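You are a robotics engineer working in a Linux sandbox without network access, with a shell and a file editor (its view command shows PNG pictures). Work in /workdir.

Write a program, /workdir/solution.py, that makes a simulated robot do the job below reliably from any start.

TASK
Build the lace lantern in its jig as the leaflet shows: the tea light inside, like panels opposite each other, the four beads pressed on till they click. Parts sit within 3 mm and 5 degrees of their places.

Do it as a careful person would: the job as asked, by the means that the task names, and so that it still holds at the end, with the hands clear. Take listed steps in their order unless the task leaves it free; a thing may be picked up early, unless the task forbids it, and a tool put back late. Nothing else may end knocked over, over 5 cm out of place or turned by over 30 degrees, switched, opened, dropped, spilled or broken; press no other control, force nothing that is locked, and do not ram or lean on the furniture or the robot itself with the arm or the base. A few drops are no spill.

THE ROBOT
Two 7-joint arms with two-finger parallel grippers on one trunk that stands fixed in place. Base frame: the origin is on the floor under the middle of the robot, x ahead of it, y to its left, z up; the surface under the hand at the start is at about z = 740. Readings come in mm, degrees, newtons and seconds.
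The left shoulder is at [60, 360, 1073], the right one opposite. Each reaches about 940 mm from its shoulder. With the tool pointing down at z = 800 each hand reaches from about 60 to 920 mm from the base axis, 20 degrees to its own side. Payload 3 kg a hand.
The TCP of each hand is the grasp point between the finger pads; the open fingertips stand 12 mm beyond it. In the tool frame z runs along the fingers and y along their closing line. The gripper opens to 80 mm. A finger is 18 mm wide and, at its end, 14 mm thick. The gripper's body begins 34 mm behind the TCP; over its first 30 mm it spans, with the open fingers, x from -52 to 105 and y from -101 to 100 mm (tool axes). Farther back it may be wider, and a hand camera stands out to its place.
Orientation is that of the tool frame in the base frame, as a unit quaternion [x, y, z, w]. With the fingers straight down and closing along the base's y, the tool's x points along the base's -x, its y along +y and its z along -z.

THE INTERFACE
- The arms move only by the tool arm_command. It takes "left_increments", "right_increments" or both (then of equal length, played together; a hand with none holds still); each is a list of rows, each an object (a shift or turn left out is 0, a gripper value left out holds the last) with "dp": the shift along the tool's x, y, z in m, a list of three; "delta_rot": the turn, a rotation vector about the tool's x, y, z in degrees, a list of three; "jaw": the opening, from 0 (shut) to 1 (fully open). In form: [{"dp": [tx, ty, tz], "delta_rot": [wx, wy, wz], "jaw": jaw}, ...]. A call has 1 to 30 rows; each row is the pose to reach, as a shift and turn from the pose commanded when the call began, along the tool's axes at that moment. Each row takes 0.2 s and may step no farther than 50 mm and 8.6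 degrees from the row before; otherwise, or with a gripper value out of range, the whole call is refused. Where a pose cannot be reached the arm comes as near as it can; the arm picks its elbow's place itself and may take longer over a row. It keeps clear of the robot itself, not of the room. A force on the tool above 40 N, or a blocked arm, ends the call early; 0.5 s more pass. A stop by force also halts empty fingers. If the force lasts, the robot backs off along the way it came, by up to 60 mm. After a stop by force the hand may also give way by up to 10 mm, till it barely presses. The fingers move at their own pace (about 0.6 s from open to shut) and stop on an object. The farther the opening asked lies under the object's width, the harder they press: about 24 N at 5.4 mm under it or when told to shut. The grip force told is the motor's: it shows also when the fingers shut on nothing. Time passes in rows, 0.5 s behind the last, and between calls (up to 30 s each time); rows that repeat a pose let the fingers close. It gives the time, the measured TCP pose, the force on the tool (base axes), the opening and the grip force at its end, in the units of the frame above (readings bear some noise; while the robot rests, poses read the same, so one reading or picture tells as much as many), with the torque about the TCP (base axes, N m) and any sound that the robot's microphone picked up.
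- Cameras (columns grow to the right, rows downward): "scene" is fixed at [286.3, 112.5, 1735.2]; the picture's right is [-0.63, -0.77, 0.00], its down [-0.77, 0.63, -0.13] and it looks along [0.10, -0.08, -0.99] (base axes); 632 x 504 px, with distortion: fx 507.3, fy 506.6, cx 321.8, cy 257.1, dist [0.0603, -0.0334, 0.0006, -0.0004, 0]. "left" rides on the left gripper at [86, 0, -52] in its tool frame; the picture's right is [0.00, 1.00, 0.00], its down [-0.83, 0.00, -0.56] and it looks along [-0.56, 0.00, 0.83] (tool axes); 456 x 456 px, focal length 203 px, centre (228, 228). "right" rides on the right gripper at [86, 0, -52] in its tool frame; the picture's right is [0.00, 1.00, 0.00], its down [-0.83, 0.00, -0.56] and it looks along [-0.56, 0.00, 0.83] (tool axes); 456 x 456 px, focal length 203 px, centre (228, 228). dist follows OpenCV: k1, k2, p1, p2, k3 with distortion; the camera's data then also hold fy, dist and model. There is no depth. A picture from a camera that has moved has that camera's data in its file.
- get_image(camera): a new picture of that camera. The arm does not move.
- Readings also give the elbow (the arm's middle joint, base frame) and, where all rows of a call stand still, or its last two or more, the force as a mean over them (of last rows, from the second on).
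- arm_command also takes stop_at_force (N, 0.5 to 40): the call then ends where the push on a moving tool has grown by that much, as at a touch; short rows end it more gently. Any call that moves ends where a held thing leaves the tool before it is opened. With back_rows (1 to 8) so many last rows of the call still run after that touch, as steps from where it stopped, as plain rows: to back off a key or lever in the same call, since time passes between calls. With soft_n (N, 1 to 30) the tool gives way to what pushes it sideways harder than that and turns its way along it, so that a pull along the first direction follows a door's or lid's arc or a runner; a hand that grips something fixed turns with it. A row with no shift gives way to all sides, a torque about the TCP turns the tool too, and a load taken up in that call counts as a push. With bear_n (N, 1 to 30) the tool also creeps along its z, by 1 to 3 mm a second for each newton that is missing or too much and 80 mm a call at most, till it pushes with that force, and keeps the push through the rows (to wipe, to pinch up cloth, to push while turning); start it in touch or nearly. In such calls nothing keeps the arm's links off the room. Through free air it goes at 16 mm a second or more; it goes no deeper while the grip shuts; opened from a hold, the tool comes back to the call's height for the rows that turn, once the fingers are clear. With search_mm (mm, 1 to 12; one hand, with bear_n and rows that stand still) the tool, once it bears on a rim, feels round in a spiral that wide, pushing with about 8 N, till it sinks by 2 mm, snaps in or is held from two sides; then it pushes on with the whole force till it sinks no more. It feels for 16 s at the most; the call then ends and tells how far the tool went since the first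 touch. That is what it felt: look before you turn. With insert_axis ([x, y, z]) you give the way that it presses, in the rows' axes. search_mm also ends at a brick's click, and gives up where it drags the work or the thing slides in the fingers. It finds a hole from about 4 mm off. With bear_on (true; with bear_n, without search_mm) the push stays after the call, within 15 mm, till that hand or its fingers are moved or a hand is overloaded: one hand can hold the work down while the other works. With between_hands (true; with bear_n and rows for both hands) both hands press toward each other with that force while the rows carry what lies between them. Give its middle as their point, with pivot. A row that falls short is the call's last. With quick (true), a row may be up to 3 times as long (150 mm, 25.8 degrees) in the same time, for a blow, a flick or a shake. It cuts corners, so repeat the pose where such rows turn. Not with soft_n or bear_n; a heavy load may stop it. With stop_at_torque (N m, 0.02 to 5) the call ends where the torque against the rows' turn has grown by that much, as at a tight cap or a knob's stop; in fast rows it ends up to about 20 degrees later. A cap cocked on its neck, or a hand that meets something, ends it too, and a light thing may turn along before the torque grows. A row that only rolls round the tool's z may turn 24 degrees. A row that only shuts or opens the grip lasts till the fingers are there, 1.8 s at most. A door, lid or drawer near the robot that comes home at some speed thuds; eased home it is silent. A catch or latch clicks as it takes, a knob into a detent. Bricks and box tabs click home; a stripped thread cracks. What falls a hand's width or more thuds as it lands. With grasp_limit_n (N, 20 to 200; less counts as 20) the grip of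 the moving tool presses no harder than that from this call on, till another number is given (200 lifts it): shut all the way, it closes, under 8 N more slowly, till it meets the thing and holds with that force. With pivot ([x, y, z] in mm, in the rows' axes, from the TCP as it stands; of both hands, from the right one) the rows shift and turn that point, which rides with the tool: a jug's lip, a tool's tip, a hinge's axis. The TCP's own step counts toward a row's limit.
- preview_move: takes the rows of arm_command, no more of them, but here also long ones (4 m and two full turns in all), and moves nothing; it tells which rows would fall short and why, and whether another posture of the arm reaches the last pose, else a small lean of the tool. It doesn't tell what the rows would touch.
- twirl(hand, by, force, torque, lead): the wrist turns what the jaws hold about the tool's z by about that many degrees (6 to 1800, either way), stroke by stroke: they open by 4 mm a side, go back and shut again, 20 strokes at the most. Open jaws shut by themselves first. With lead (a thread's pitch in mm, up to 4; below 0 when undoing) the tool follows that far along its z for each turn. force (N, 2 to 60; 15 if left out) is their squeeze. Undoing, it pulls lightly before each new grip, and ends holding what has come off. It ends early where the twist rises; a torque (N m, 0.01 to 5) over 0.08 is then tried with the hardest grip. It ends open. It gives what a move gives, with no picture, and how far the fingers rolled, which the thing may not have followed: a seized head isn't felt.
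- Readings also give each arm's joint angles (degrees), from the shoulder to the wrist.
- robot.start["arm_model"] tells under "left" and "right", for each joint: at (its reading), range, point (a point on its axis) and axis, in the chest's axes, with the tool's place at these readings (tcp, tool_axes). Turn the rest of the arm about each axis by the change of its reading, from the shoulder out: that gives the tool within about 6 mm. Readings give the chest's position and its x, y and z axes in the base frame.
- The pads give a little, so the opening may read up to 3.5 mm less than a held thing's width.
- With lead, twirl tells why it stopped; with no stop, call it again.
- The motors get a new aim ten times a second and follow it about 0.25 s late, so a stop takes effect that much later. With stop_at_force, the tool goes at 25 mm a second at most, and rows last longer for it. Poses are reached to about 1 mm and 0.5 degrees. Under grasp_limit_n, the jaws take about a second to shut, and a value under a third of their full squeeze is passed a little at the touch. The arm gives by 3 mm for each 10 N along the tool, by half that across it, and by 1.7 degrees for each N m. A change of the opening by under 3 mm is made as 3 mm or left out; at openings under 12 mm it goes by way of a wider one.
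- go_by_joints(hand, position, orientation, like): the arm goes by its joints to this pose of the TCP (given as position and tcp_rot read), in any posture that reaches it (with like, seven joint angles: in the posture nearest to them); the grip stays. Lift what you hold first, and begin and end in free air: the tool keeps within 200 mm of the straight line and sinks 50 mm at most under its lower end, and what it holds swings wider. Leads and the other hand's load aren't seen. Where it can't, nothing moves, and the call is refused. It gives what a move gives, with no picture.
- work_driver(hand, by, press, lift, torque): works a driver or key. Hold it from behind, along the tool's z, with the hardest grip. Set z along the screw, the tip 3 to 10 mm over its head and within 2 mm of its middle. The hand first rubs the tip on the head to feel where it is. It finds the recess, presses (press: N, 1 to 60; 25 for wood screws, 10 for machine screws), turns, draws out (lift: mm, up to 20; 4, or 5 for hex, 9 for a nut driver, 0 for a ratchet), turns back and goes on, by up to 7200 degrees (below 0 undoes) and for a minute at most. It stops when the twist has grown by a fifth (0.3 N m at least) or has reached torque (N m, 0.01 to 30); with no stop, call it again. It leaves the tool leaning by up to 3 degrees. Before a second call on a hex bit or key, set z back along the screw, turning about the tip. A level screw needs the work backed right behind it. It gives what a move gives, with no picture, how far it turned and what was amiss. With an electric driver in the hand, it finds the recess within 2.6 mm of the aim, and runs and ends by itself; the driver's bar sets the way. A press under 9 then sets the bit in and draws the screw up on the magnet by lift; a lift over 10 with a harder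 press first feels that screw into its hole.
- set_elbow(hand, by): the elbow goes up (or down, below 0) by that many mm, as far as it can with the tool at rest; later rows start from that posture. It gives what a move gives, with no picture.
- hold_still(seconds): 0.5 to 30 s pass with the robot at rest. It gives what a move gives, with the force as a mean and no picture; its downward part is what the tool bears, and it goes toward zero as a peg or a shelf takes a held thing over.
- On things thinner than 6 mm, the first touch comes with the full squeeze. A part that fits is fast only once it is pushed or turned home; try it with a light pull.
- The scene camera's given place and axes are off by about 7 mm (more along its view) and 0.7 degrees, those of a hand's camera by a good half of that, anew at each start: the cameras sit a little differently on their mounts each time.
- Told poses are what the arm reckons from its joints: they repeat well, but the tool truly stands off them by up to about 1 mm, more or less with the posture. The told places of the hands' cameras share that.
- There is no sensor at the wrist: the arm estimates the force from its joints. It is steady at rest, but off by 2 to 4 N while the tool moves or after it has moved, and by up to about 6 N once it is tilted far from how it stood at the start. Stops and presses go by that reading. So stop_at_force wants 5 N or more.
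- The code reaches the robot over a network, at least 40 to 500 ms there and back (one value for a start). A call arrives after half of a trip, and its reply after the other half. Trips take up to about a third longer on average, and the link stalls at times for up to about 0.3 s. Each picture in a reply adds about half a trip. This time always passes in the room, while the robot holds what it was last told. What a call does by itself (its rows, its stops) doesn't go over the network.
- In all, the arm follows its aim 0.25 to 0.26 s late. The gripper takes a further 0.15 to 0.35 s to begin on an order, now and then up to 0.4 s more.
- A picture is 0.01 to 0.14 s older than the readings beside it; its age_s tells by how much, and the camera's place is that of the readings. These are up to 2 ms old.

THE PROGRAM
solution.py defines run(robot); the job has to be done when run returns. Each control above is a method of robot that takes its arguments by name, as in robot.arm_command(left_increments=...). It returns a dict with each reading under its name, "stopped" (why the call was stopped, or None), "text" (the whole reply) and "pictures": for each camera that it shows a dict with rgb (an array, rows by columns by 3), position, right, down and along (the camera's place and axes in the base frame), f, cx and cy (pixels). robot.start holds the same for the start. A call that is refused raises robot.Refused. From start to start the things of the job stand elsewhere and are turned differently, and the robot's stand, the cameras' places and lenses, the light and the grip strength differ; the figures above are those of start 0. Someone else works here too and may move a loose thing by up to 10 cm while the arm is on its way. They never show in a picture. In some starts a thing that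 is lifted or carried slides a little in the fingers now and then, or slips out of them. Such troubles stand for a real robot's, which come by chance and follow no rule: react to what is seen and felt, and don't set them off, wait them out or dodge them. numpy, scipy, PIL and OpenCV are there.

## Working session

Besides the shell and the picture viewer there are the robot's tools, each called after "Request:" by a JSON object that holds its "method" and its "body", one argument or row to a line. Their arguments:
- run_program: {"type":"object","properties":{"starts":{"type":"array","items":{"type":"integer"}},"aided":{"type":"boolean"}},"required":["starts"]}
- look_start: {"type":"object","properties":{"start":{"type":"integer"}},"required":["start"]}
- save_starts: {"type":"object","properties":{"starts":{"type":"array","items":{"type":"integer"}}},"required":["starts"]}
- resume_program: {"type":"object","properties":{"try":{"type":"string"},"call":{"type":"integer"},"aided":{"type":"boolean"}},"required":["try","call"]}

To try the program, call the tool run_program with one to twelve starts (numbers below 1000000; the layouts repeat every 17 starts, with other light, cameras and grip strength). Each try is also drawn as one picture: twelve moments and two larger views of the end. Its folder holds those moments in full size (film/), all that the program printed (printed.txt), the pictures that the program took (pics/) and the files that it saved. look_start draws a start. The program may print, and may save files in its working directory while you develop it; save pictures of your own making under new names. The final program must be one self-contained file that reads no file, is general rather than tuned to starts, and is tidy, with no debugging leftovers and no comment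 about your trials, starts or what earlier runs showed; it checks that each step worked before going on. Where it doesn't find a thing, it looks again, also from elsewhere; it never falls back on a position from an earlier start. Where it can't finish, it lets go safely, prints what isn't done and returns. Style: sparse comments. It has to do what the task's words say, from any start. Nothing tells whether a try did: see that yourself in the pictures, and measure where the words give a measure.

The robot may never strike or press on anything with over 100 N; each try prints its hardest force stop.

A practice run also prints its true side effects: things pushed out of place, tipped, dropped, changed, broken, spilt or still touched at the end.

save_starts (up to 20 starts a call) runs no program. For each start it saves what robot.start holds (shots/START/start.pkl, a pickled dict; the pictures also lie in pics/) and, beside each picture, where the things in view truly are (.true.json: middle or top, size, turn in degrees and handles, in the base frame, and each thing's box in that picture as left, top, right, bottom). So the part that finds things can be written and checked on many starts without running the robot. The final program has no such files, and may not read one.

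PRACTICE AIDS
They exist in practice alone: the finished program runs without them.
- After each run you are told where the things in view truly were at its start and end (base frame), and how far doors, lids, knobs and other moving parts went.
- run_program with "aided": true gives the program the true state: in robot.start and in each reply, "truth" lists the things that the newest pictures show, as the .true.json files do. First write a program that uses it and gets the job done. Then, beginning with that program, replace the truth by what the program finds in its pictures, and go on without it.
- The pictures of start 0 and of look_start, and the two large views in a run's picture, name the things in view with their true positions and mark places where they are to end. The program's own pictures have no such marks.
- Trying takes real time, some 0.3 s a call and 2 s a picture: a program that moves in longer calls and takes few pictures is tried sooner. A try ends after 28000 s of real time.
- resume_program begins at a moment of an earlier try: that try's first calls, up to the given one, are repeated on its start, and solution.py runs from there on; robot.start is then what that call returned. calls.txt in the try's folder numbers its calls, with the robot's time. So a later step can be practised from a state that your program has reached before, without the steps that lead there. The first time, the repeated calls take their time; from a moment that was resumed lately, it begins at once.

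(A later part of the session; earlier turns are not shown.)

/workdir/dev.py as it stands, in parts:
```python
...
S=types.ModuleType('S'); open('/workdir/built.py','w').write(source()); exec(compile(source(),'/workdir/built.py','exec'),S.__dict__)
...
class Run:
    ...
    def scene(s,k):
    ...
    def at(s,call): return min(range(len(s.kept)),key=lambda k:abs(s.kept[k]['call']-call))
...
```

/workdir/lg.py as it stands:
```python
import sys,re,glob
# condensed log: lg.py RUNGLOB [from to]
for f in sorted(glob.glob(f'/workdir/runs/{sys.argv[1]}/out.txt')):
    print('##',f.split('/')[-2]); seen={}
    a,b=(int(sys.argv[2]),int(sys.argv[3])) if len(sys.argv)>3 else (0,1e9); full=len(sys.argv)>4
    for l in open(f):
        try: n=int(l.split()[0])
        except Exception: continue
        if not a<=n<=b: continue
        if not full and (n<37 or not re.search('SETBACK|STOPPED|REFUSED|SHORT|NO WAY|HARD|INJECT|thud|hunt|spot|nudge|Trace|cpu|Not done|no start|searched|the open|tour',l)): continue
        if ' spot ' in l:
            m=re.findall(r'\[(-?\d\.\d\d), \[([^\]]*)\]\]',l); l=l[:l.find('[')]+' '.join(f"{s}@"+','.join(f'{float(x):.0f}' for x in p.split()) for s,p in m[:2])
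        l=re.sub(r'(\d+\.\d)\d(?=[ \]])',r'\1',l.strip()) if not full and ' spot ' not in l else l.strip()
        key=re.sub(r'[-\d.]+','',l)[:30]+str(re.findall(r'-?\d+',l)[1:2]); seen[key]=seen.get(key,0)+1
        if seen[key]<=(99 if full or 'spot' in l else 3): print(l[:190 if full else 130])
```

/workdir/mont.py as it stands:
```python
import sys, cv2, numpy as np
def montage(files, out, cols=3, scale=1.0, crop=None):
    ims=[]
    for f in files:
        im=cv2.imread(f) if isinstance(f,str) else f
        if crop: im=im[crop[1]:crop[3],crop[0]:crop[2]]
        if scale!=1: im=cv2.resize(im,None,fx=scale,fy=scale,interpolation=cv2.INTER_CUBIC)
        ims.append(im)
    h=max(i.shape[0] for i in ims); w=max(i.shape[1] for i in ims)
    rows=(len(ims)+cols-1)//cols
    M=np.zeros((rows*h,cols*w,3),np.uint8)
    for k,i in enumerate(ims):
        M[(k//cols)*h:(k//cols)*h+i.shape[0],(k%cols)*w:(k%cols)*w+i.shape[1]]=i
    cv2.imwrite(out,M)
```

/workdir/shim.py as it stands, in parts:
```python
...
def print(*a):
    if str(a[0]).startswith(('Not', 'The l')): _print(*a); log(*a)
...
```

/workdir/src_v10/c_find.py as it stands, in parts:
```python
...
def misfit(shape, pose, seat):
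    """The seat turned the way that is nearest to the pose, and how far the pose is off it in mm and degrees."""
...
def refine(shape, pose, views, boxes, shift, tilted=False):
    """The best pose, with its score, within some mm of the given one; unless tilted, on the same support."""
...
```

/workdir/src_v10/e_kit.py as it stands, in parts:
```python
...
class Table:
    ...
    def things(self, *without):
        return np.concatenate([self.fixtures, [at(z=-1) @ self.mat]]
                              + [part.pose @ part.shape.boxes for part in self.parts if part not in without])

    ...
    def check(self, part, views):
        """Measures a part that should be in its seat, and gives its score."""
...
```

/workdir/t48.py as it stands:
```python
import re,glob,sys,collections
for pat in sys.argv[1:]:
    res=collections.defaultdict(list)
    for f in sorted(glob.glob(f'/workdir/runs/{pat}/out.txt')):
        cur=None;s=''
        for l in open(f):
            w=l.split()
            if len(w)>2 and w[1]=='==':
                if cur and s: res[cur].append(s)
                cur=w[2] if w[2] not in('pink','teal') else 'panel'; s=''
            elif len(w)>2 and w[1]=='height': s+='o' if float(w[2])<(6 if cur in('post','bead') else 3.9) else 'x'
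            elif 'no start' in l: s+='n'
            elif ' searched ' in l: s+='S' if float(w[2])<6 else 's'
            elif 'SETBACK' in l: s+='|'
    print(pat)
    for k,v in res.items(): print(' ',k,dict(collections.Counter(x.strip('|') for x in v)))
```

```bash
cd /workdir && python3 lg.py '041_start*' | grep -v 'NO WAY\|spot\|the open\|it sank' | cut -c1-150 | head -90; python3 t48.py '041_*'; grep -l HARD runs/0{39,40,41}*/out.txt; df -h /workdir | tail -1
```

```text
## 041_start165
56 STOPPED left stopped in row 4 (left hand): the held thing left the tool; the commanded pose is now the measured one [-105.3 65.
56 SETBACK tea light it slipped out of the fingers
61 hunt tea light [-105.3 65.7 0. ] [-105.0 65.8 1.3]
403 searched 7.9 [-0.5 -1.7 7.9 0.0 -0.0 -1.1]
445 searched 7.4 [ 2.9 0.7 7.4 -0.0 -0.0 -0.7]
458 searched -0.0 [ 2.0 1.8 -0.0 0.1 -0.0 0.9]
556 cpu 86.7 277.52
## 041_start166
594 cpu 79.6 264.66
## 041_start167
164 searched -0.7 [ 0.9 -1.8 -0.7 0.6 -0.0 -1.0]
390 searched 8.5 [ 0.9 -1.7 8.5 0.0 -0.1 -1.0]
502 searched 1.9 [ 0.4 1.2 1.9 -0.0 -0.0 -0.0]
541 cpu 80.7 277.93
## 041_start168
289 searched -0.5 [-1.6 -1.6 -0.5 0.0 -0.6 0.1]
580 searched 8.1 [ 1.6 -2.4 8.1 0.0 -0.1 -0.9]
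602 nudge bead [ -5.9 -121.7 -8.2] right 40.0 [ 21.0 -145.7 -2.9 -127.2 127.2 0. ] [ 21.0 -118.7 -2.9] [ -5.9 -101.7 -8.2]
686 cpu 101.2 278.88
## 041_start169
396 SETBACK bead it is no longer where it was
401 hunt bead [-181.5 -6.9 -8.2]
548 cpu 81.8 274.04
## 041_start170
405 SETBACK bead it is no longer where it was
409 hunt bead [-75.2 95.6 -18. ] [-161.8 125.0 -8.1]
454 SETBACK bead it is no longer where it was
459 hunt bead [118.9 75.4 -16.1]
579 tour 1 2
711 cpu 137.4 279.44
## 041_start171
441 searched 1.2 [ 0.4 -2.2 1.2 0.3 -0.3 -1.3]
591 cpu 87.6 277.16
## 041_start172
439 searched 8.4 [ 2.8 -0.6 8.4 0.1 -0.4 -0.5]
496 SETBACK bead it is no longer where it was
500 hunt bead [ 73.0 486.1 -26. ] [-181.2 -104.5 -8.3]
618 cpu 85.7 268.52
## 041_start173
181 searched 0.1 [ 0.3 -1.1 0.1 0.2 0.2 0.0]
326 STOPPED right stopped in row 4 (right hand): the held thing left the tool; the commanded pose is now the measured one [ -81.3 
326 SETBACK teal panel it slipped out of the fingers
329 hunt teal panel [ -81.3 -159.2 0. ] [ -80.9 -159.2 29.8]
562 cpu 87.3 279.27
## 041_start174
530 nudge bead [ -3.7 -127.6 -8.2] right 40.0 [ 23.2 -151.5 -3. -127.2 127.2 0. ] [ 23.2 -124.5 -3. ] [ -3.7 -107.6 -8.2]
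613 cpu 89.9 281.75
041_*
  tea {'o': 10}
  post {'o': 37, 'xS': 3}
  panel {'o': 40}
  frame {'o': 10}
  bead {'xso': 4, 'xsxS': 1, 'o': 33, 'xS': 2}
  roof {'o': 10}
/dev/vda        252G   10G   72G  13% /
```

```bash
cd /workdir && python3 lg.py '041_start170' 37 720 full | grep 'plan bead\|spot\|hover\|SETBACK\|hunt\|open\|tour\|== ' | cut -c1-170 | tail -62; grep -h -B1 'no longer' runs/041_start1{69,72}/out.txt runs/040_start155/out.txt | cut -c1-170
```

```text
90 hover 0.46 0.61 [-0.18 0.27 -0.01 -0.03 0.05 0.04] nearby [0.38, [-0.22 15.32 -0. ]]
113 == post 218.30
123 hover 0.47 0.56 [-0.16 0.29 0.01 -0.07 0.01 2.92] nearby [0.37, [ 0.27 16.06 0.01]]
143 == post 267.90
153 hover 0.47 0.56 [-0.14 -0.06 -0.03 -0.02 0.06 -0.21] nearby [0.40, [ -0.22 -16.33 -0.03]]
177 == post 322.20
187 hover 0.48 0.59 [-0.19 -0.12 -0. -0.02 0.24 -0.19] nearby [0.42, [ -0.1 -15.66 0.01]]
207 == pink panel 366.90
215 hover 0.51 0.49 [ 1.15 -0.25 0.01 -0.09 -0.64 0.09] nearby [0.36, [-86.07 -12.17 -0. ]]
239 == pink panel 425.70
247 hover 0.47 0.49 [ 0.77 -0.5 -0. -0.01 -0.28 -0.27] nearby [0.46, [ 1.01 -7.33 0. ]]
270 == teal panel 482.20
278 hover 0.53 0.50 [ 0.1 0.49 -0.01 0.08 0.43 -0.25] nearby [0.35, [-90.85 -9.1 0.07]]
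302 == teal panel 541.30
310 hover 0.48 0.55 [ 0.8 -1.1 -0.01 -0. -0.44 0.13] nearby [0.49, [ 2.01 12.8 0. ]]
333 == frame 600.00
341 hover 0.80 0.71 [-0.12 0.03 -0.05 -0. -0.04 0.07] nearby [0.71, [-0.12 0.03 -0.05]]
363 == bead 651.40
369 plan bead left 3.08 34 [-48.81 148.82 -8.15] grip [ 0. 0. 13.5] lean [0.03 0.03]
373 hover 0.71 0.71 [-0.14 0.29 0.03 0.02 0.02 0. ] nearby [0.71, [-0.14 0.29 0.03]]
396 == bead 709.80
401 plan bead left 3.73 34 [-161.88 125.09 -8.14] grip [ 0. 0. 13.5] lean [0.1 0.03]
405 hover 0.70 0.05 [-7. -0.43 0.01 0. -0.01 0. ] nearby [0.10, [-37.21 -22.69 -7.99]]
405 SETBACK bead it is no longer where it was
409 hunt bead [-75.22 95.64 -18. ] [-161.88 125.09 -8.14]
420 spot bead 0.66@-71,86,-18,0,-0,-0 0.63@-71,86,-18,0,-0,-0
420 plan bead right 4.50 34 [-166.83 -228.8 -8.2 ] grip [ 2.52 1.45 15.99] lean [20.01 20. ]
425 hover 0.74 0.56 [ 0.42 -0.41 0.01 -0.01 0.05 -0. ] nearby [0.56, [ 0.41 -0.41 0.01]]
446 == bead 804.70
449 plan bead left 5.17 34 [118.93 75.42 -16.17] grip [-1.28 0.34 20.53] lean [20.01 20. ]
454 hover 0.39 0.14 [-0.13 0.11 -0.01 -0. 0.01 -0. ] nearby [0.24, [ 1.91 -23.77 0.01]]
454 SETBACK bead it is no longer where it was
459 hunt bead [118.93 75.42 -16.17]
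468 spot bead 0.30@119,76,-26,0,0,-0 0.30@119,76,-26,0,0,0
477 spot bead 0.22@43,39,106,-0,-0,-0 0.17@2,5,33,0,-0,0
485 spot bead 0.24@-6,8,41,43,82,-43 0.24@-33,-60,114,-28,87,28
493 spot bead 0.20@-38,-36,125,-0,0,0 0.02@-2,5,41,44,82,-44
503 spot bead 0.19@-3,-44,114,-120,15,120 0.12@-41,-53,114,-5,90,4
511 spot bead 0.25@6,7,41,109,31,-109 0.20@23,18,21,-113,26,113
520 spot bead 0.14@11,27,114,-69,70,68 0.12@7,3,41,104,38,-104
524 spot bead 0.25@-3,-2,41,-103,39,103 0.18@21,18,21,-112,27,112
532 spot bead 0.07@28,363,-26,-0,0,0 0.07@95,360,-18,5,90,-5
540 spot bead 0.27@-73,87,1,0,-0,-0 0.21@-66,-23,133,-3,90,3
551 spot bead 0.21@-72,87,1,-0,-0,0 0.18@-72,87,1,-0,-0,0
560 spot bead 0.07@-41,-8,114,-63,73,63 -0.01@-59,-25,133,-3,90,3
568 spot bead 0.15@-256,-113,-18,-116,21,116 0.12@20,-50,134,-41,83,41
577 spot bead 0.15@-261,255,-18,48,80,-48 0.12@-262,255,-18,45,82,-45
579 tour 1 2
579 spot bead 0.17@-281,242,-26,0,-0,-0 0.14@-281,242,-26,0,-0,-0
588 spot bead 0.16@204,-316,-18,-114,24,114 0.14@215,-327,-18,-105,37,105
595 spot bead 0.16@206,-316,-18,-110,30,110 0.12@211,-333,-18,-53,78,53
603 spot bead 0.22@-254,-179,-18,-22,88,22 0.19@-254,-179,-18,-22,88,22
607 spot bead 0.08@-220,-171,-18,-12,89,12 0.06@-220,-172,-18,-13,89,13
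611 spot bead 0.10@-220,-169,-18,-11,90,11 0.07@-220,-170,-18,-11,90,11
611 plan bead right 6.10 34 [118.84 75.66 -16.1 ] grip [-1.28 0.34 20.53] lean [20.03 20. ]
617 hover 0.30 0.35 [-0.51 0.34 -0.01 -0. 0.06 -0. ] nearby [0.28, [ 4.51 -0.86 0.01]]
641 == bead 1220.90
647 plan bead left 7.70 34 [-71.12 86.26 -8.09] grip [-7.14 0. 17.45] lean [20. 20.]
652 hover 0.66 0.65 [-0.34 0.2 -0.01 -0.01 -0.02 -0. ] nearby [0.65, [-0.34 0.2 -0.01]]
677 == roof 1286.00
687 hover 0.62 0.54 [ 1.08 0.09 0.04 0.28 -0.11 -0.33] nearby [0.54, [1.34 0.4 0.06]]
707 == clearing the hands 1336.60
396 hover 0.55 0.16 [-0.08 -0.18 0.01 -0.03 0.03 0. ] nearby [0.28, [ 0.46 -8.45 -0.04]]
396 SETBACK bead it is no longer where it was
--
496 hover 0.54 0.16 [-0.83 -0.03 0. -0.03 0.04 0. ] nearby [0.18, [-26.03 -22.78 -8. ]]
496 SETBACK bead it is no longer where it was
--
489 hover 0.54 0.19 [-0.14 0.08 -0.01 -0.03 0.05 0. ] nearby [0.19, [-25.65 -17.5 -7.99]]
489 SETBACK bead it is no longer where it was
```

Request:
{"method": "run_program", "body": {
  "starts": [175,176,177,178,179,180,181,182,183,184]
}}

```text
start 175: the program ran to its end; ended at 929 s after 553 calls; force stops 0; side effects: none; picture: runs/042_start175/film.png
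truly, at the start (base frame, mm): lantern post middle [514.0, 65.0, 813.0], turned -90.0 degrees; lantern post middle [514.0, 125.0, 813.0], turned -90.0 degrees; lantern post middle [454.0, 65.0, 813.0], turned -90.0 degrees; lantern post middle [454.0, 125.0, 813.0], turned -90.0 degrees; pink lace panel middle [529.0, -225.0, 796.0], turned -90.0 degrees; pink lace panel middle [425.0, -225.0, 796.0], turned -90.0 degrees; teal lace panel middle [477.0, -225.0, 796.0], turned -90.0 degrees; teal lace panel middle [373.0, -225.0, 796.0], turned -90.0 degrees; battery tea light middle [357.0, -45.0, 767.0], turned 95.0 degrees; lantern top frame middle [344.0, 165.0, 760.0], turned -90.0 degrees; lantern roof middle [415.0, -379.0, 771.0], turned 125.0 degrees; pearl end bead middle [519.0, -302.0, 757.0], turned -176.0 degrees; pearl end bead middle [553.0, 81.0, 757.0], turned 87.0 degrees; pearl end bead middle [443.0, -150.0, 757.0], turned 104.0 degrees; pearl end bead middle [328.0, -273.0, 757.0], turned -130.0 degrees; lantern base middle [454.0, -65.0, 757.0], turned -90.0 degrees
truly, at the end (base frame, mm): lantern post middle [412.0, -22.0, 817.0], turned -91.0 degrees; lantern post middle [411.0, -107.0, 817.0], turned -90.0 degrees; lantern post middle [496.0, -23.0, 817.0], turned -90.0 degrees; lantern post middle [496.0, -107.0, 817.0], turned -90.0 degrees; pink lace panel middle [411.0, -64.0, 814.0], turned -90.0 degrees; teal lace panel middle [454.0, -23.0, 814.0], turned 180.0 degrees; teal lace panel middle [454.0, -106.0, 814.0], turned 180.0 degrees; lantern top frame middle [454.0, -64.0, 868.0], turned -90.0 degrees; lantern roof middle [454.0, -65.0, 888.0], turned 180.0 degrees; pearl end bead middle [496.0, -107.0, 881.0], turned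 -147.0 degrees; pearl end bead middle [496.0, -23.0, 881.0], turned -3.0 degrees; pearl end bead middle [411.0, -107.0, 881.0], turned -110.0 degrees; pearl end bead middle [412.0, -22.0, 881.0], turned -58.0 degrees
The lantern is built.

start 176: the program ran to its end; ended at 956 s after 635 calls; force stops 0; side effects: none; picture: runs/042_start176/film.png
truly, at the start (base frame, mm): lantern post middle [614.0, 165.0, 813.0], turned -90.0 degrees; lantern post middle [614.0, 225.0, 813.0], turned -90.0 degrees; lantern post middle [554.0, 165.0, 813.0], turned -90.0 degrees; lantern post middle [554.0, 225.0, 813.0], turned -90.0 degrees; pink lace panel middle [629.0, -125.0, 796.0], turned -90.0 degrees; pink lace panel middle [525.0, -125.0, 796.0], turned -90.0 degrees; teal lace panel middle [577.0, -125.0, 796.0], turned -90.0 degrees; teal lace panel middle [473.0, -125.0, 796.0], turned -90.0 degrees; battery tea light middle [437.0, 146.0, 767.0], turned 132.0 degrees; lantern top frame middle [444.0, 265.0, 760.0], turned -90.0 degrees; lantern roof middle [480.0, -261.0, 771.0], turned 14.0 degrees; pearl end bead middle [635.0, -225.0, 757.0], turned 4.0 degrees; pearl end bead middle [719.0, 93.0, 748.0], turned 59.0 degrees; pearl end bead middle [355.0, 2.0, 749.0], turned -99.0 degrees; pearl end bead middle [542.0, -54.0, 757.0], turned 178.0 degrees; lantern base middle [554.0, 35.0, 757.0], turned -90.0 degrees
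truly, at the end (base frame, mm): lantern post middle [513.0, 77.0, 817.0], turned -91.0 degrees; lantern post middle [597.0, -6.0, 817.0], turned -91.0 degrees; lantern post middle [597.0, 78.0, 817.0], turned -90.0 degrees; lantern post middle [513.0, -7.0, 817.0], turned -89.0 degrees; pink lace panel middle [597.0, 36.0, 814.0], turned -90.0 degrees; pink lace panel middle [513.0, 35.0, 814.0], turned -90.0 degrees; teal lace panel middle [555.0, 77.0, 814.0], turned 180.0 degrees; teal lace panel middle [555.0, -7.0, 814.0], turned -180.0 degrees; lantern top frame middle [554.0, 36.0, 868.0], turned -180.0 degrees; lantern roof middle [554.0, 36.0, 888.0], turned 0.0 degrees; pearl end bead middle [597.0, -6.0, 881.0], turned 18.0 degrees; pearl end bead middle [597.0, 78.0, 881.0], turned 26.0 degrees; pearl end bead middle [513.0, 77.0, 881.0], turned 170.0 degrees; pearl end bead middle [513.0, -7.0, 881.0], turned 102.0 degrees
The lantern is built.

start 177: the program ran to its end; ended at 837 s after 546 calls; force stops 0; side effects: none; picture: runs/042_start177/film.png
truly, at the start (base frame, mm): lantern post middle [514.0, 115.0, 813.0], turned -90.0 degrees; lantern post middle [514.0, 175.0, 813.0], turned -90.0 degrees; lantern post middle [454.0, 115.0, 813.0], turned -90.0 degrees; lantern post middle [454.0, 175.0, 813.0], turned -90.0 degrees; pink lace panel middle [529.0, -175.0, 796.0], turned -90.0 degrees; pink lace panel middle [425.0, -175.0, 796.0], turned -90.0 degrees; teal lace panel middle [477.0, -175.0, 796.0], turned -90.0 degrees; teal lace panel middle [373.0, -175.0, 796.0], turned -90.0 degrees; battery tea light middle [358.0, 91.0, 767.0], turned -41.0 degrees; lantern top frame middle [344.0, 215.0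, 760.0], turned -90.0 degrees; lantern roof middle [482.0, -297.0, 771.0], turned -85.0 degrees; pearl end bead middle [265.0, -71.0, 757.0], turned -86.0 degrees; pearl end bead middle [279.0, 10.0, 757.0], turned -95.0 degrees; pearl end bead middle [290.0, 67.0, 757.0], turned -32.0 degrees; pearl end bead middle [552.0, -257.0, 757.0], turned 21.0 degrees; lantern leaflet middle [721.0, -20.0, 873.0], turned -81.0 degrees
truly, at the end (base frame, mm): lantern post middle [412.0, 28.0, 817.0], turned -90.0 degrees; lantern post middle [412.0, -56.0, 817.0], turned -90.0 degrees; lantern post middle [496.0, 28.0, 817.0], turned -89.0 degrees; lantern post middle [496.0, -56.0, 817.0], turned -90.0 degrees; pink lace panel middle [495.0, -14.0, 814.0], turned -90.0 degrees; pink lace panel middle [412.0, -15.0, 814.0], turned -90.0 degrees; teal lace panel middle [454.0, 27.0, 814.0], turned 180.0 degrees; teal lace panel middle [455.0, -57.0, 814.0], turned 180.0 degrees; lantern top frame middle [453.0, -14.0, 868.0], turned -90.0 degrees; lantern roof middle [453.0, -14.0, 888.0], turned -90.0 degrees; pearl end bead middle [496.0, 28.0, 881.0], turned -70.0 degrees; pearl end bead middle [412.0, -56.0, 881.0], turned -112.0 degrees; pearl end bead middle [412.0, 28.0, 881.0], turned -65.0 degrees; pearl end bead middle [496.0, -56.0, 882.0], turned 52.0 degrees
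The lantern is built.

start 178: the program ran to its end; ended at 834 s after 562 calls; force stops 0; side effects: none; picture: runs/042_start178/film.png
truly, at the start (base frame, mm): lantern post middle [514.0, 165.0, 813.0], turned -90.0 degrees; lantern post middle [514.0, 225.0, 813.0], turned -90.0 degrees; lantern post middle [454.0, 165.0, 813.0], turned -90.0 degrees; lantern post middle [454.0, 225.0, 813.0], turned -90.0 degrees; pink lace panel middle [529.0, -125.0, 796.0], turned -90.0 degrees; pink lace panel middle [425.0, -125.0, 796.0], turned -90.0 degrees; teal lace panel middle [477.0, -125.0, 796.0], turned -90.0 degrees; teal lace panel middle [373.0, -125.0, 796.0], turned -90.0 degrees; battery tea light middle [373.0, 143.0, 767.0], turned 22.0 degrees; lantern top frame middle [344.0, 265.0, 760.0], turned -90.0 degrees; lantern roof middle [467.0, -266.0, 771.0], turned -103.0 degrees; pearl end bead middle [303.0, -260.0, 757.0], turned -154.0 degrees; pearl end bead middle [309.0, 91.0, 757.0], turned -148.0 degrees; pearl end bead middle [448.0, -125.0, 757.0], turned -164.0 degrees; pearl end bead middle [379.0, -59.0, 757.0], turned 133.0 degrees; lantern leaflet middle [740.0, 20.0, 873.0], turned -81.0 degrees
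truly, at the end (base frame, mm): lantern post middle [413.0, -7.0, 817.0], turned -91.0 degrees; lantern post middle [497.0, -7.0, 817.0], turned -90.0 degrees; lantern post middle [413.0, 78.0, 817.0], turned -89.0 degrees; lantern post middle [497.0, 77.0, 817.0], turned -89.0 degrees; pink lace panel middle [497.0, 35.0, 814.0], turned -90.0 degrees; pink lace panel middle [413.0, 36.0, 814.0], turned -90.0 degrees; teal lace panel middle [455.0, 78.0, 814.0], turned -1.0 degrees; teal lace panel middle [455.0, -6.0, 814.0], turned 180.0 degrees; lantern top frame middle [455.0, 35.0, 868.0], turned -90.0 degrees; lantern roof middle [454.0, 36.0, 888.0], turned -90.0 degrees; pearl end bead middle [413.0, 78.0, 881.0], turned -123.0 degrees; pearl end bead middle [497.0, -7.0, 881.0], turned -177.0 degrees; pearl end bead middle [497.0, 77.0, 881.0], turned -72.0 degrees; pearl end bead middle [413.0, -7.0, 881.0], turned 13.0 degrees
The lantern is built.

start 179: the program ran to its end; ended at 858 s after 524 calls; force stops 0; side effects: none; picture: runs/042_start179/film.png
truly, at the start (base frame, mm): lantern post middle [514.0, 115.0, 813.0], turned -90.0 degrees; lantern post middle [514.0, 175.0, 813.0], turned -90.0 degrees; lantern post middle [454.0, 115.0, 813.0], turned -90.0 degrees; lantern post middle [454.0, 175.0, 813.0], turned -90.0 degrees; pink lace panel middle [529.0, -175.0, 796.0], turned -90.0 degrees; pink lace panel middle [425.0, -175.0, 796.0], turned -90.0 degrees; teal lace panel middle [477.0, -175.0, 796.0], turned -90.0 degrees; teal lace panel middle [373.0, -175.0, 796.0], turned -90.0 degrees; battery tea light middle [347.0, -21.0, 767.0], turned 158.0 degrees; lantern top frame middle [344.0, 215.0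, 760.0], turned -90.0 degrees; lantern roof middle [356.0, -327.0, 771.0], turned -4.0 degrees; pearl end bead middle [275.0, -255.0, 757.0], turned 133.0 degrees; pearl end bead middle [336.0, -188.0, 757.0], turned 90.0 degrees; pearl end bead middle [282.0, 59.0, 757.0], turned 165.0 degrees; pearl end bead middle [557.0, -129.0, 757.0], turned -96.0 degrees; lantern leaflet middle [730.0, 6.0, 873.0], turned -96.0 degrees
truly, at the end (base frame, mm): lantern post middle [412.0, 27.0, 817.0], turned -90.0 degrees; lantern post middle [412.0, -57.0, 817.0], turned -90.0 degrees; lantern post middle [496.0, 28.0, 817.0], turned -89.0 degrees; lantern post middle [497.0, -56.0, 817.0], turned -90.0 degrees; pink lace panel middle [412.0, -14.0, 814.0], turned -90.0 degrees; teal lace panel middle [455.0, 28.0, 814.0], turned -180.0 degrees; teal lace panel middle [454.0, -57.0, 814.0], turned -179.0 degrees; lantern top frame middle [454.0, -14.0, 868.0], turned -89.0 degrees; lantern roof middle [454.0, -15.0, 888.0], turned 90.0 degrees; pearl end bead middle [412.0, 27.0, 881.0], turned 133.0 degrees; pearl end bead middle [497.0, 28.0, 882.0], turned 165.0 degrees; pearl end bead middle [412.0, -57.0, 881.0], turned 150.0 degrees; pearl end bead middle [497.0, -56.0, 881.0], turned -5.0 degrees
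The lantern is built.

start 180: the program ran to its end; ended at 1254 s after 648 calls; force stops 0; side effects: none; picture: runs/042_start180/film.png
truly, at the start (base frame, mm): lantern post middle [514.0, 115.0, 813.0], turned -90.0 degrees; lantern post middle [514.0, 175.0, 813.0], turned -90.0 degrees; lantern post middle [454.0, 115.0, 813.0], turned -90.0 degrees; lantern post middle [454.0, 175.0, 813.0], turned -90.0 degrees; pink lace panel middle [529.0, -175.0, 796.0], turned -90.0 degrees; pink lace panel middle [425.0, -175.0, 796.0], turned -90.0 degrees; teal lace panel middle [477.0, -175.0, 796.0], turned -90.0 degrees; teal lace panel middle [373.0, -175.0, 796.0], turned -90.0 degrees; battery tea light middle [346.0, 48.0, 767.0], turned 132.0 degrees; lantern top frame middle [344.0, 215.0, 760.0], turned -90.0 degrees; lantern roof middle [372.0, -345.0, 771.0], turned 55.0 degrees; pearl end bead middle [562.0, 156.0, 757.0], turned -93.0 degrees; pearl end bead middle [580.0, -190.0, 748.0], turned 99.0 degrees; pearl end bead middle [523.0, -288.0, 757.0], turned 70.0 degrees; pearl end bead middle [366.0, -236.0, 757.0], turned 6.0 degrees; lantern leaflet middle [730.0, -108.0, 873.0], turned -99.0 degrees
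truly, at the end (base frame, mm): lantern post middle [412.0, 28.0, 817.0], turned -90.0 degrees; lantern post middle [412.0, -56.0, 817.0], turned 180.0 degrees; lantern post middle [496.0, 27.0, 817.0], turned -90.0 degrees; lantern post middle [496.0, -57.0, 817.0], turned -90.0 degrees; pink lace panel middle [412.0, -14.0, 814.0], turned -90.0 degrees; teal lace panel middle [454.0, 28.0, 814.0], turned 180.0 degrees; teal lace panel middle [454.0, -56.0, 814.0], turned 180.0 degrees; lantern top frame middle [454.0, -15.0, 868.0], turned 0.0 degrees; lantern roof middle [455.0, -15.0, 888.0], turned -179.0 degrees; pearl end bead middle [496.0, 27.0, 881.0], turned -153.0 degrees; pearl end bead middle [412.0, -56.0, 882.0], turned -104.0 degrees; pearl end bead middle [496.0, -57.0, 881.0], turned 114.0 degrees; pearl end bead middle [412.0, 28.0, 881.0], turned 21.0 degrees
The lantern is built.

start 181: the program ran to its end; ended at 1018 s after 537 calls; force stops 0; side effects: none; picture: runs/042_start181/film.png
truly, at the start (base frame, mm): lantern post middle [614.0, 115.0, 813.0], turned -90.0 degrees; lantern post middle [614.0, 175.0, 813.0], turned -90.0 degrees; lantern post middle [554.0, 115.0, 813.0], turned -90.0 degrees; lantern post middle [554.0, 175.0, 813.0], turned -90.0 degrees; pink lace panel middle [629.0, -175.0, 796.0], turned -90.0 degrees; pink lace panel middle [525.0, -175.0, 796.0], turned -90.0 degrees; teal lace panel middle [577.0, -175.0, 796.0], turned -90.0 degrees; teal lace panel middle [473.0, -175.0, 796.0], turned -90.0 degrees; battery tea light middle [424.0, 21.0, 767.0], turned 54.0 degrees; lantern top frame middle [444.0, 215.0, 760.0], turned -90.0 degrees; lantern roof middle [530.0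, -334.0, 771.0], turned -71.0 degrees; pearl end bead middle [517.0, 136.0, 757.0], turned 162.0 degrees; pearl end bead middle [366.0, 84.0, 757.0], turned 169.0 degrees; pearl end bead middle [389.0, -179.0, 757.0], turned -153.0 degrees; pearl end bead middle [661.0, -233.0, 757.0], turned 122.0 degrees; lantern leaflet middle [815.0, -86.0, 873.0], turned -93.0 degrees
truly, at the end (base frame, mm): lantern post middle [512.0, -56.0, 817.0], turned -90.0 degrees; lantern post middle [596.0, 28.0, 817.0], turned 180.0 degrees; lantern post middle [596.0, -56.0, 817.0], turned -90.0 degrees; lantern post middle [512.0, 27.0, 817.0], turned -89.0 degrees; pink lace panel middle [596.0, -15.0, 814.0], turned -89.0 degrees; pink lace panel middle [513.0, -15.0, 814.0], turned -89.0 degrees; teal lace panel middle [554.0, 28.0, 814.0], turned -180.0 degrees; teal lace panel middle [555.0, -57.0, 814.0], turned -180.0 degrees; lantern top frame middle [553.0, -14.0, 868.0], turned -90.0 degrees; lantern roof middle [554.0, -15.0, 888.0], turned 0.0 degrees; pearl end bead middle [512.0, 27.0, 882.0], turned 104.0 degrees; pearl end bead middle [596.0, 28.0, 881.0], turned 168.0 degrees; pearl end bead middle [512.0, -56.0, 881.0], turned -138.0 degrees; pearl end bead middle [596.0, -56.0, 881.0], turned -148.0 degrees
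The lantern is built.

start 182: the program ran to its end; ended at 901 s after 544 calls; force stops 0; side effects: none; picture: runs/042_start182/film.png
truly, at the start (base frame, mm): lantern post middle [564.0, 215.0, 813.0], turned -90.0 degrees; lantern post middle [564.0, 275.0, 813.0], turned -90.0 degrees; lantern post middle [504.0, 215.0, 813.0], turned -90.0 degrees; lantern post middle [504.0, 275.0, 813.0], turned -90.0 degrees; pink lace panel middle [579.0, -75.0, 796.0], turned -90.0 degrees; pink lace panel middle [475.0, -75.0, 796.0], turned -90.0 degrees; teal lace panel middle [527.0, -75.0, 796.0], turned -90.0 degrees; teal lace panel middle [423.0, -75.0, 796.0], turned -90.0 degrees; battery tea light middle [399.0, 151.0, 767.0], turned 136.0 degrees; lantern top frame middle [394.0, 315.0, 760.0], turned -90.0 degrees; lantern roof middle [454.0, -188.0, 771.0], turned -105.0 degrees; pearl end bead middle [586.0, -167.0, 757.0], turned -93.0 degrees; pearl end bead middle [418.0, -7.0, 757.0], turned 17.0 degrees; pearl end bead middle [305.0, 195.0, 749.0], turned 154.0 degrees; pearl end bead middle [331.0, 109.0, 757.0], turned -40.0 degrees; lantern base middle [504.0, 85.0, 757.0], turned -90.0 degrees
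truly, at the end (base frame, mm): lantern post middle [462.0, 127.0, 817.0], turned -90.0 degrees; lantern post middle [462.0, 43.0, 817.0], turned -90.0 degrees; lantern post middle [546.0, 127.0, 817.0], turned -90.0 degrees; lantern post middle [546.0, 43.0, 817.0], turned -91.0 degrees; pink lace panel middle [547.0, 85.0, 814.0], turned -90.0 degrees; pink lace panel middle [462.0, 86.0, 814.0], turned -90.0 degrees; teal lace panel middle [505.0, 127.0, 814.0], turned 0.0 degrees; teal lace panel middle [505.0, 43.0, 814.0], turned 180.0 degrees; lantern top frame middle [504.0, 86.0, 868.0], turned 180.0 degrees; lantern roof middle [504.0, 85.0, 888.0], turned -90.0 degrees; pearl end bead middle [546.0, 43.0, 881.0], turned -63.0 degrees; pearl end bead middle [547.0, 127.0, 881.0], turned 17.0 degrees; pearl end bead middle [462.0, 127.0, 881.0], turned 109.0 degrees; pearl end bead middle [462.0, 43.0, 881.0], turned -55.0 degrees
The lantern is built.

start 183: the program ran to its end; ended at 1083 s after 644 calls; force stops 0; side effects: none; picture: runs/042_start183/film.png
truly, at the start (base frame, mm): lantern post middle [714.0, 115.0, 813.0], turned -90.0 degrees; lantern post middle [714.0, 175.0, 813.0], turned -90.0 degrees; lantern post middle [654.0, 115.0, 813.0], turned -90.0 degrees; lantern post middle [654.0, 175.0, 813.0], turned -90.0 degrees; pink lace panel middle [729.0, -175.0, 796.0], turned -90.0 degrees; pink lace panel middle [625.0, -175.0, 796.0], turned -90.0 degrees; teal lace panel middle [677.0, -175.0, 796.0], turned -90.0 degrees; teal lace panel middle [573.0, -175.0, 796.0], turned -90.0 degrees; battery tea light middle [524.0, 55.0, 767.0], turned -90.0 degrees; lantern top frame middle [544.0, 215.0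, 760.0], turned -90.0 degrees; lantern roof middle [709.0, -306.0, 771.0], turned -96.0 degrees; pearl end bead middle [471.0, -133.0, 757.0], turned 46.0 degrees; pearl end bead middle [756.0, -33.0, 757.0], turned -24.0 degrees; pearl end bead middle [744.0, -86.0, 757.0], turned 43.0 degrees; pearl end bead middle [650.0, -199.0, 757.0], turned 44.0 degrees; lantern base middle [654.0, -15.0, 757.0], turned -90.0 degrees
truly, at the end (base frame, mm): lantern post middle [613.0, 28.0, 817.0], turned -90.0 degrees; lantern post middle [612.0, -56.0, 817.0], turned -90.0 degrees; lantern post middle [697.0, 27.0, 817.0], turned -90.0 degrees; lantern post middle [696.0, -57.0, 817.0], turned -90.0 degrees; pink lace panel middle [613.0, -14.0, 814.0], turned -90.0 degrees; teal lace panel middle [655.0, -56.0, 814.0], turned 179.0 degrees; teal lace panel middle [656.0, 28.0, 814.0], turned -1.0 degrees; lantern top frame middle [655.0, -15.0, 868.0], turned -90.0 degrees; lantern roof middle [654.0, -14.0, 888.0], turned -90.0 degrees; pearl end bead middle [612.0, -56.0, 881.0], turned 66.0 degrees; pearl end bead middle [697.0, 27.0, 881.0], turned 10.0 degrees; pearl end bead middle [696.0, -57.0, 881.0], turned 86.0 degrees; pearl end bead middle [613.0, 28.0, 881.0], turned 134.0 degrees
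The lantern is built.

start 184: the program ran to its end; ended at 776 s after 524 calls; force stops 0; side effects: none; picture: runs/042_start184/film.png
truly, at the start (base frame, mm): lantern post middle [564.0, 115.0, 813.0], turned -90.0 degrees; lantern post middle [564.0, 175.0, 813.0], turned -90.0 degrees; lantern post middle [504.0, 115.0, 813.0], turned -90.0 degrees; lantern post middle [504.0, 175.0, 813.0], turned -90.0 degrees; pink lace panel middle [579.0, -175.0, 796.0], turned -90.0 degrees; pink lace panel middle [475.0, -175.0, 796.0], turned -90.0 degrees; teal lace panel middle [527.0, -175.0, 796.0], turned -90.0 degrees; teal lace panel middle [423.0, -175.0, 796.0], turned -90.0 degrees; battery tea light middle [413.0, 99.0, 767.0], turned -37.0 degrees; lantern top frame middle [394.0, 215.0, 760.0], turned -90.0 degrees; lantern roof middle [517.0, -347.0, 771.0], turned -76.0 degrees; pearl end bead middle [305.0, 196.0, 749.0], turned 17.0 degrees; pearl end bead middle [594.0, -95.0, 757.0], turned 75.0 degrees; pearl end bead middle [347.0, 132.0, 757.0], turned 64.0 degrees; pearl end bead middle [382.0, -135.0, 757.0], turned 143.0 degrees; lantern base middle [504.0, -15.0, 757.0], turned -90.0 degrees
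truly, at the end (base frame, mm): lantern post middle [463.0, 27.0, 817.0], turned -90.0 degrees; lantern post middle [546.0, -57.0, 817.0], turned -90.0 degrees; lantern post middle [547.0, 27.0, 817.0], turned -90.0 degrees; lantern post middle [462.0, -57.0, 817.0], turned -90.0 degrees; pink lace panel middle [547.0, -15.0, 814.0], turned -90.0 degrees; pink lace panel middle [463.0, -16.0, 814.0], turned -90.0 degrees; teal lace panel middle [505.0, 27.0, 814.0], turned 180.0 degrees; teal lace panel middle [505.0, -56.0, 814.0], turned 180.0 degrees; lantern top frame middle [504.0, -15.0, 868.0], turned -90.0 degrees; lantern roof middle [504.0, -14.0, 888.0], turned -1.0 degrees; pearl end bead middle [463.0, 27.0, 881.0], turned -28.0 degrees; pearl end bead middle [546.0, -57.0, 882.0], turned 74.0 degrees; pearl end bead middle [547.0, 27.0, 881.0], turned 34.0 degrees; pearl end bead middle [462.0, -57.0, 881.0], turned -142.0 degrees
The lantern is built.
```

```bash
cd /workdir && python3 lg.py '042_start*' | grep -v 'NO WAY\|spot\|the open\|it sank\|searched\|cpu' | cut -c1-150 | head -70; python3 t48.py '042_*'
```

```text
## 042_start175
## 042_start176
## 042_start177
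## 042_start178
## 042_start179
## 042_start180
139 STOPPED left stopped in row 10 (left hand): the held thing left the tool; the commanded pose is now the measured one [ 59.1 19
139 SETBACK post it slipped out of the fingers
142 hunt post [ 59.1 190.4 0. ] [ 59.7 189.4 47.5]
452 STOPPED left stopped in row 5 (left hand): the held thing left the tool; the commanded pose is now the measured one [-69.4 229
452 SETBACK frame it slipped out of the fingers
455 hunt frame [-111.5 160.3 -18. ] [-114.3 239.1 -18. ] [-69.4 229.4 0. ] [-110.0 229.9 -6.0]
## 042_start181
## 042_start182
## 042_start183
49 SETBACK tea light it is no longer where it was
53 hunt tea light [-101.9 -12.4 -18. ] [148.2 459.7 -26. ] [ 94.3 346.1 -26. ] [-129.8 69.9 1.2]
361 HEARD [heard: thud]
361 STOPPED right stopped in row 8 (right hand): the held thing left the tool; the commanded pose is now the measured one [ 22.2 -
361 SETBACK teal panel it slipped out of the fingers
364 hunt teal panel [ 98.4 -153.8 -18. ] [ -0.3 -183.4 0.9] [115.9 452.9 -26. ] [ 22.2 -159.8 0. ] [ 22.5 -160.1 29.8]
## 042_start184
042_*
  tea {'o': 10}
  post {'xS': 5, 'o': 35}
  panel {'o': 40}
  frame {'o': 10}
  bead {'o': 36, 'xso': 3, 'xS': 1}
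  roof {'o': 9, 'xoo': 1}
```

```bash
cd /workdir; for f in runs/042_*/out.txt; do n=$(awk '/== roof/{f=1} f&&/height/{c++} END{print c}' $f); if [ "$n" -gt 1 ]; then echo $f; awk '/== roof/{f=1} f' $f | cut -c1-170; fi; done; python3 -m pyflakes --version; python3 -m pylint --version; python3 -m flake8 --version
```

```text
runs/042_start182/out.txt
486 == roof 813.80
489 plan roof right 2.51 34 [ -50.4 -272.95 5.8 ] grip [-0. -0. 45.] lean [0.37 0.03]
492 hover 0.63 0.51 [ 0.06 0.39 0.06 0.05 0.01 -0.18] nearby [0.51, [0.04 0.31 0.07]]
495 grip 14.30 [-0.57 -0.13 -0.65 -0.03 -0.39 -0.25]
500 watch 10.71 10.71 [193.38 192.39 236.76] [ 2. 29. 2. 87. 33. 99. -137.]
503 check frame 0.41 [-0.1 -0.6 -0. 0.21 -0.05 -0.13]
503 check frame 0.46 [-0.46 -0.85 -0.16 0.09 -0.04 -0.15]
503 check frame 0.40 [-0.45 -0.83 -0.17 0.12 -0.03 -0.13]
503 held 0.33 [ 0.12 -0.41 -0.39 0.22 0.05 -0.28] 0.34 [ 0.14 -0.46 -0.45 0.23 0.07 -0.2 ]
506 check frame 0.35 [-0.12 -0.54 -0.12 0.24 -0.06 -0.18]
506 check frame 0.46 [-0.42 -0.85 -0.19 0.09 -0.03 -0.12]
506 check frame 0.42 [-0.4 -0.84 -0.22 0.05 -0. -0.02]
506 held 0.26 [ 1.15 -0.24 -0.14 0.15 0.17 -0.68] 0.30 [ 3.45 -0.26 -0.16 0.13 -0.14 -0.46]
506 check frame 0.41 [-0.4 -0.82 -0.24 0.1 -0.05 -0.02]
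513 height 5.47
516 check frame 0.37 [-0.16 0.23 -0.1 0.16 -0.11 -0.43]
516 check frame 0.44 [-0.32 -0.41 -0.26 -0.08 -0.14 -0.25]
516 check frame 0.41 [-0.36 -0.31 -0.32 0.07 -0.11 -0.47]
516 held 0.26 [-0.74 -0.11 0.84 -0.08 -0.37 -0.4 ] 0.25 [-0.82 -0.12 0.53 -0.12 -2.93 -0.52]
519 check frame 0.34 [-0.19 0.13 -0.21 0.18 -0.12 -0.51]
519 check frame 0.44 [-0.46 -0.28 -0.22 0.01 0.01 -0.44]
519 check frame 0.40 [-0.47 -0.21 -0.26 0.08 0.03 -0.52]
519 held 0.28 [-0.83 -0.19 0.32 -0.04 -0.41 -1.01] 0.29 [ 0.38 -0.27 -0.45 0. -3.55 -0.72]
519 check frame 0.40 [-0.47 -0.22 -0.26 0.06 0.02 -0.52]
526 height 3.03
529 check frame 0.41 [ 0. 0.52 -0.02 0.02 -0.12 -0.59]
529 check frame 0.46 [-0.42 -0.08 -0.28 -0.08 -0.08 -0.61]
529 check frame 0.42 [-0.41 -0.07 -0.31 0.02 -0.05 -0.6 ]
529 held 0.15 [-0.42 -0.18 -0.88 -0.08 -0.3 0.31] 0.25 [-0.45 -0.18 -1.46 -0.26 -6.22 -0.19]
532 check frame 0.43 [-0.16 0.26 -0.2 0.07 -0.16 -0.71]
532 check frame 0.47 [-0.42 -0.02 -0.28 -0.02 -0.09 -0.62]
532 check frame 0.43 [-0.42 0.02 -0.32 0.08 -0.03 -0.7 ]
532 held 0.34 [ 0.59 -0.02 0.17 -0.18 -0.24 -0.04] 0.34 [ 0.95 -0.04 0.2 -0.22 -0.99 0.09]
532 check frame 0.43 [-0.16 0.26 -0.2 0.07 -0.16 -0.71]
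535 height 0.22
540 check roof 0.60 [-0.31 0.16 0.12 0.22 -0.08 0.21]
540 placed 0.60
540 == clearing the hands 890.00
544 The lantern is built.
544 cpu 67.28 280.63
python3.13: No module named pyflakes
python3.13: No module named pylint
python3.13: No module named flake8
```

```bash
cd /workdir && cat > t77.py <<'E'
from dev import *
import collections,re
sc=collections.defaultdict(list); hs=collections.defaultdict(list)
for f in sorted(glob.glob('runs/03[789]_*/out.txt')+glob.glob('runs/04*/out.txt')):
    name=None; h=None
    for l in open(f):
        w=l.split()
        if len(w)>2 and w[1]=='==': name=w[2]
        if len(w)>2 and w[1] in('height','searched','pressed'): h=float(w[2])
        if len(w)>2 and w[1]=='placed': sc[name].append(float(w[2])); hs[name].append(h)
for k,v in sc.items(): print(k,len(v),np.percentile(v,[0,2,10,50,100]),'heights',np.percentile(hs[k],[0,5,50,95,100]))
alt=collections.defaultdict(list)
for d in sorted(glob.glob('runs/042_*')):
    R=Run(d[5:])
    for k,e in enumerate(R.kept):
        if e['tag']!='placed' or e['name']=='bead': continue
        e,job,views,part=R.scene(k); seat=part.seat
        r={'roof':(26,6.6),'frame':(42,6),'tea light':(19,7.5)}.get(part.name)
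        if r: alts=[S.at(*seat[:3,3])@S.at(yaw=y)@S.at(r[0]-2,pitch=r[1])@S.at(-r[0])@S.at(yaw=-y)@S.at(*-seat[:3,3])@seat for y in (0,90,180,270)]
        else: alts=[S.at(z=z)@seat for z in (4,12)]
        row=[]
        for a in [seat]+alts:
            part.seat=part.pose=a; row.append(job.table.check(part,views))
        alt[part.name].append(row)
for k,v in alt.items(): v=np.array(v); print(k,'true',v[:,0].min().round(2),v[:,0].mean().round(2),'wrong',v[:,1:].mean(0),v[:,1:].max(0))
E
python3 t77.py
```

```text
tea 60 [0.3  0.31 0.32 0.37 0.54] heights [-2.27 -0.88 -0.43  0.05  0.23]
post 240 [0.51 0.53 0.55 0.58 0.68] heights [-1.96 -0.92 -0.1   0.28  0.95]
pink 120 [0.16 0.48 0.51 0.57 0.68] heights [-0.96 -0.54  0.03  0.9  10.4 ]
teal 118 [0.37 0.43 0.48 0.55 0.64] heights [-3.99 -0.22  0.27  0.9   3.82]
frame 59 [0.58 0.61 0.64 0.66 0.72] heights [-0.64 -0.49 -0.04  0.38  0.59]
bead 236 [0.17 0.2  0.24 0.34 0.53] heights [-2.23 -1.32 -0.43  0.35  1.88]
roof 59 [0.39 0.49 0.5  0.54 0.64] heights [-0.8  -0.46  0.44  0.83  1.22]
tea light true 0.35 0.39 wrong [0.26 0.26 0.26 0.31] [0.33 0.29 0.37 0.42]
post true 0.54 0.58 wrong [0.51 0.46] [0.56 0.49]
pink panel true 0.5 0.58 wrong [0.49 0.39] [0.57 0.49]
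teal panel true 0.41 0.53 wrong [0.39 0.3 ] [0.54 0.38]
frame true 0.58 0.66 wrong [0.47 0.5  0.48 0.48] [0.53 0.54 0.54 0.54]
roof true 0.5 0.56 wrong [0.42 0.45 0.42 0.44] [0.48 0.48 0.46 0.5 ]
```

```bash
cd /workdir && cat > t78.py <<'E'
from dev import *
import collections
res=collections.defaultdict(list)
for d in sorted(glob.glob('runs/04[12]_*')):
    R=Run(d[5:])
    for k,e in enumerate(R.kept):
        if e['tag']!='placed' or e['name']=='bead': continue
        e,job,views,part=R.scene(k); seat=part.seat
        r={'roof':(26,6.6),'frame':(42,6),'tea light':(19,7.5)}.get(part.name)
        if r: alts=[S.at(*seat[:3,3])@S.at(yaw=y)@S.at(r[0]-2,pitch=r[1])@S.at(-r[0])@S.at(yaw=-y)@S.at(*-seat[:3,3])@seat for y in (0,90,180,270)]
        else: alts=[S.at(z=z)@seat for z in (4,8)]
        row=[]
        for a in [seat]+alts:
            part.seat=part.pose=a; s=job.table.check(part,views)
            s2,p=S.refine(part.shape,part.pose,views,job.table.things(part),4,True)
            row.append((s2-s,*S.misfit(part.shape,p,a)[1:]))
        res[part.name].append(row)
for k,v in res.items():
    v=np.array(v); flag=(v[...,0]>0.04)&((v[...,1]>2.5)|(v[...,2]>4))
    print(k,len(v),'true: gain',np.percentile(v[:,0,0],[50,90,100]),'mm',np.percentile(v[:,0,1],[50,90,100]),'deg',np.percentile(v[:,0,2],[50,90,100]),'flags',flag.mean(0))
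E
time python3 t78.py
```

```text
tea light 20 true: gain [-0.03  0.    0.  ] mm [1.94 5.35 7.61] deg [ 5.66 21.19 24.75] flags [0.   0.8  0.7  0.75 0.35]
post 80 true: gain [0.   0.01 0.03] mm [0.88 2.19 3.19] deg [1.01 2.85 6.53] flags [0.   0.68 0.44]
pink panel 40 true: gain [0.02 0.07 0.12] mm [4.23 5.3  5.61] deg [1.13 1.93 2.4 ] flags [0.2  0.72 0.93]
teal panel 40 true: gain [0.02 0.09 0.12] mm [4.58 8.04 9.54] deg [0.99 2.54 4.58] flags [0.4  1.   0.95]
frame 20 true: gain [-0.  0.  0.] mm [0.62 1.23 1.52] deg [0.26 0.61 0.86] flags [0. 1. 1. 1. 1.]
roof 20 true: gain [-0.  0.  0.] mm [0.65 1.22 1.8 ] deg [0.51 0.75 0.94] flags [0. 1. 1. 1. 1.]
real	1m19.938s
user	1m14.244s
sys	0m5.465s
```

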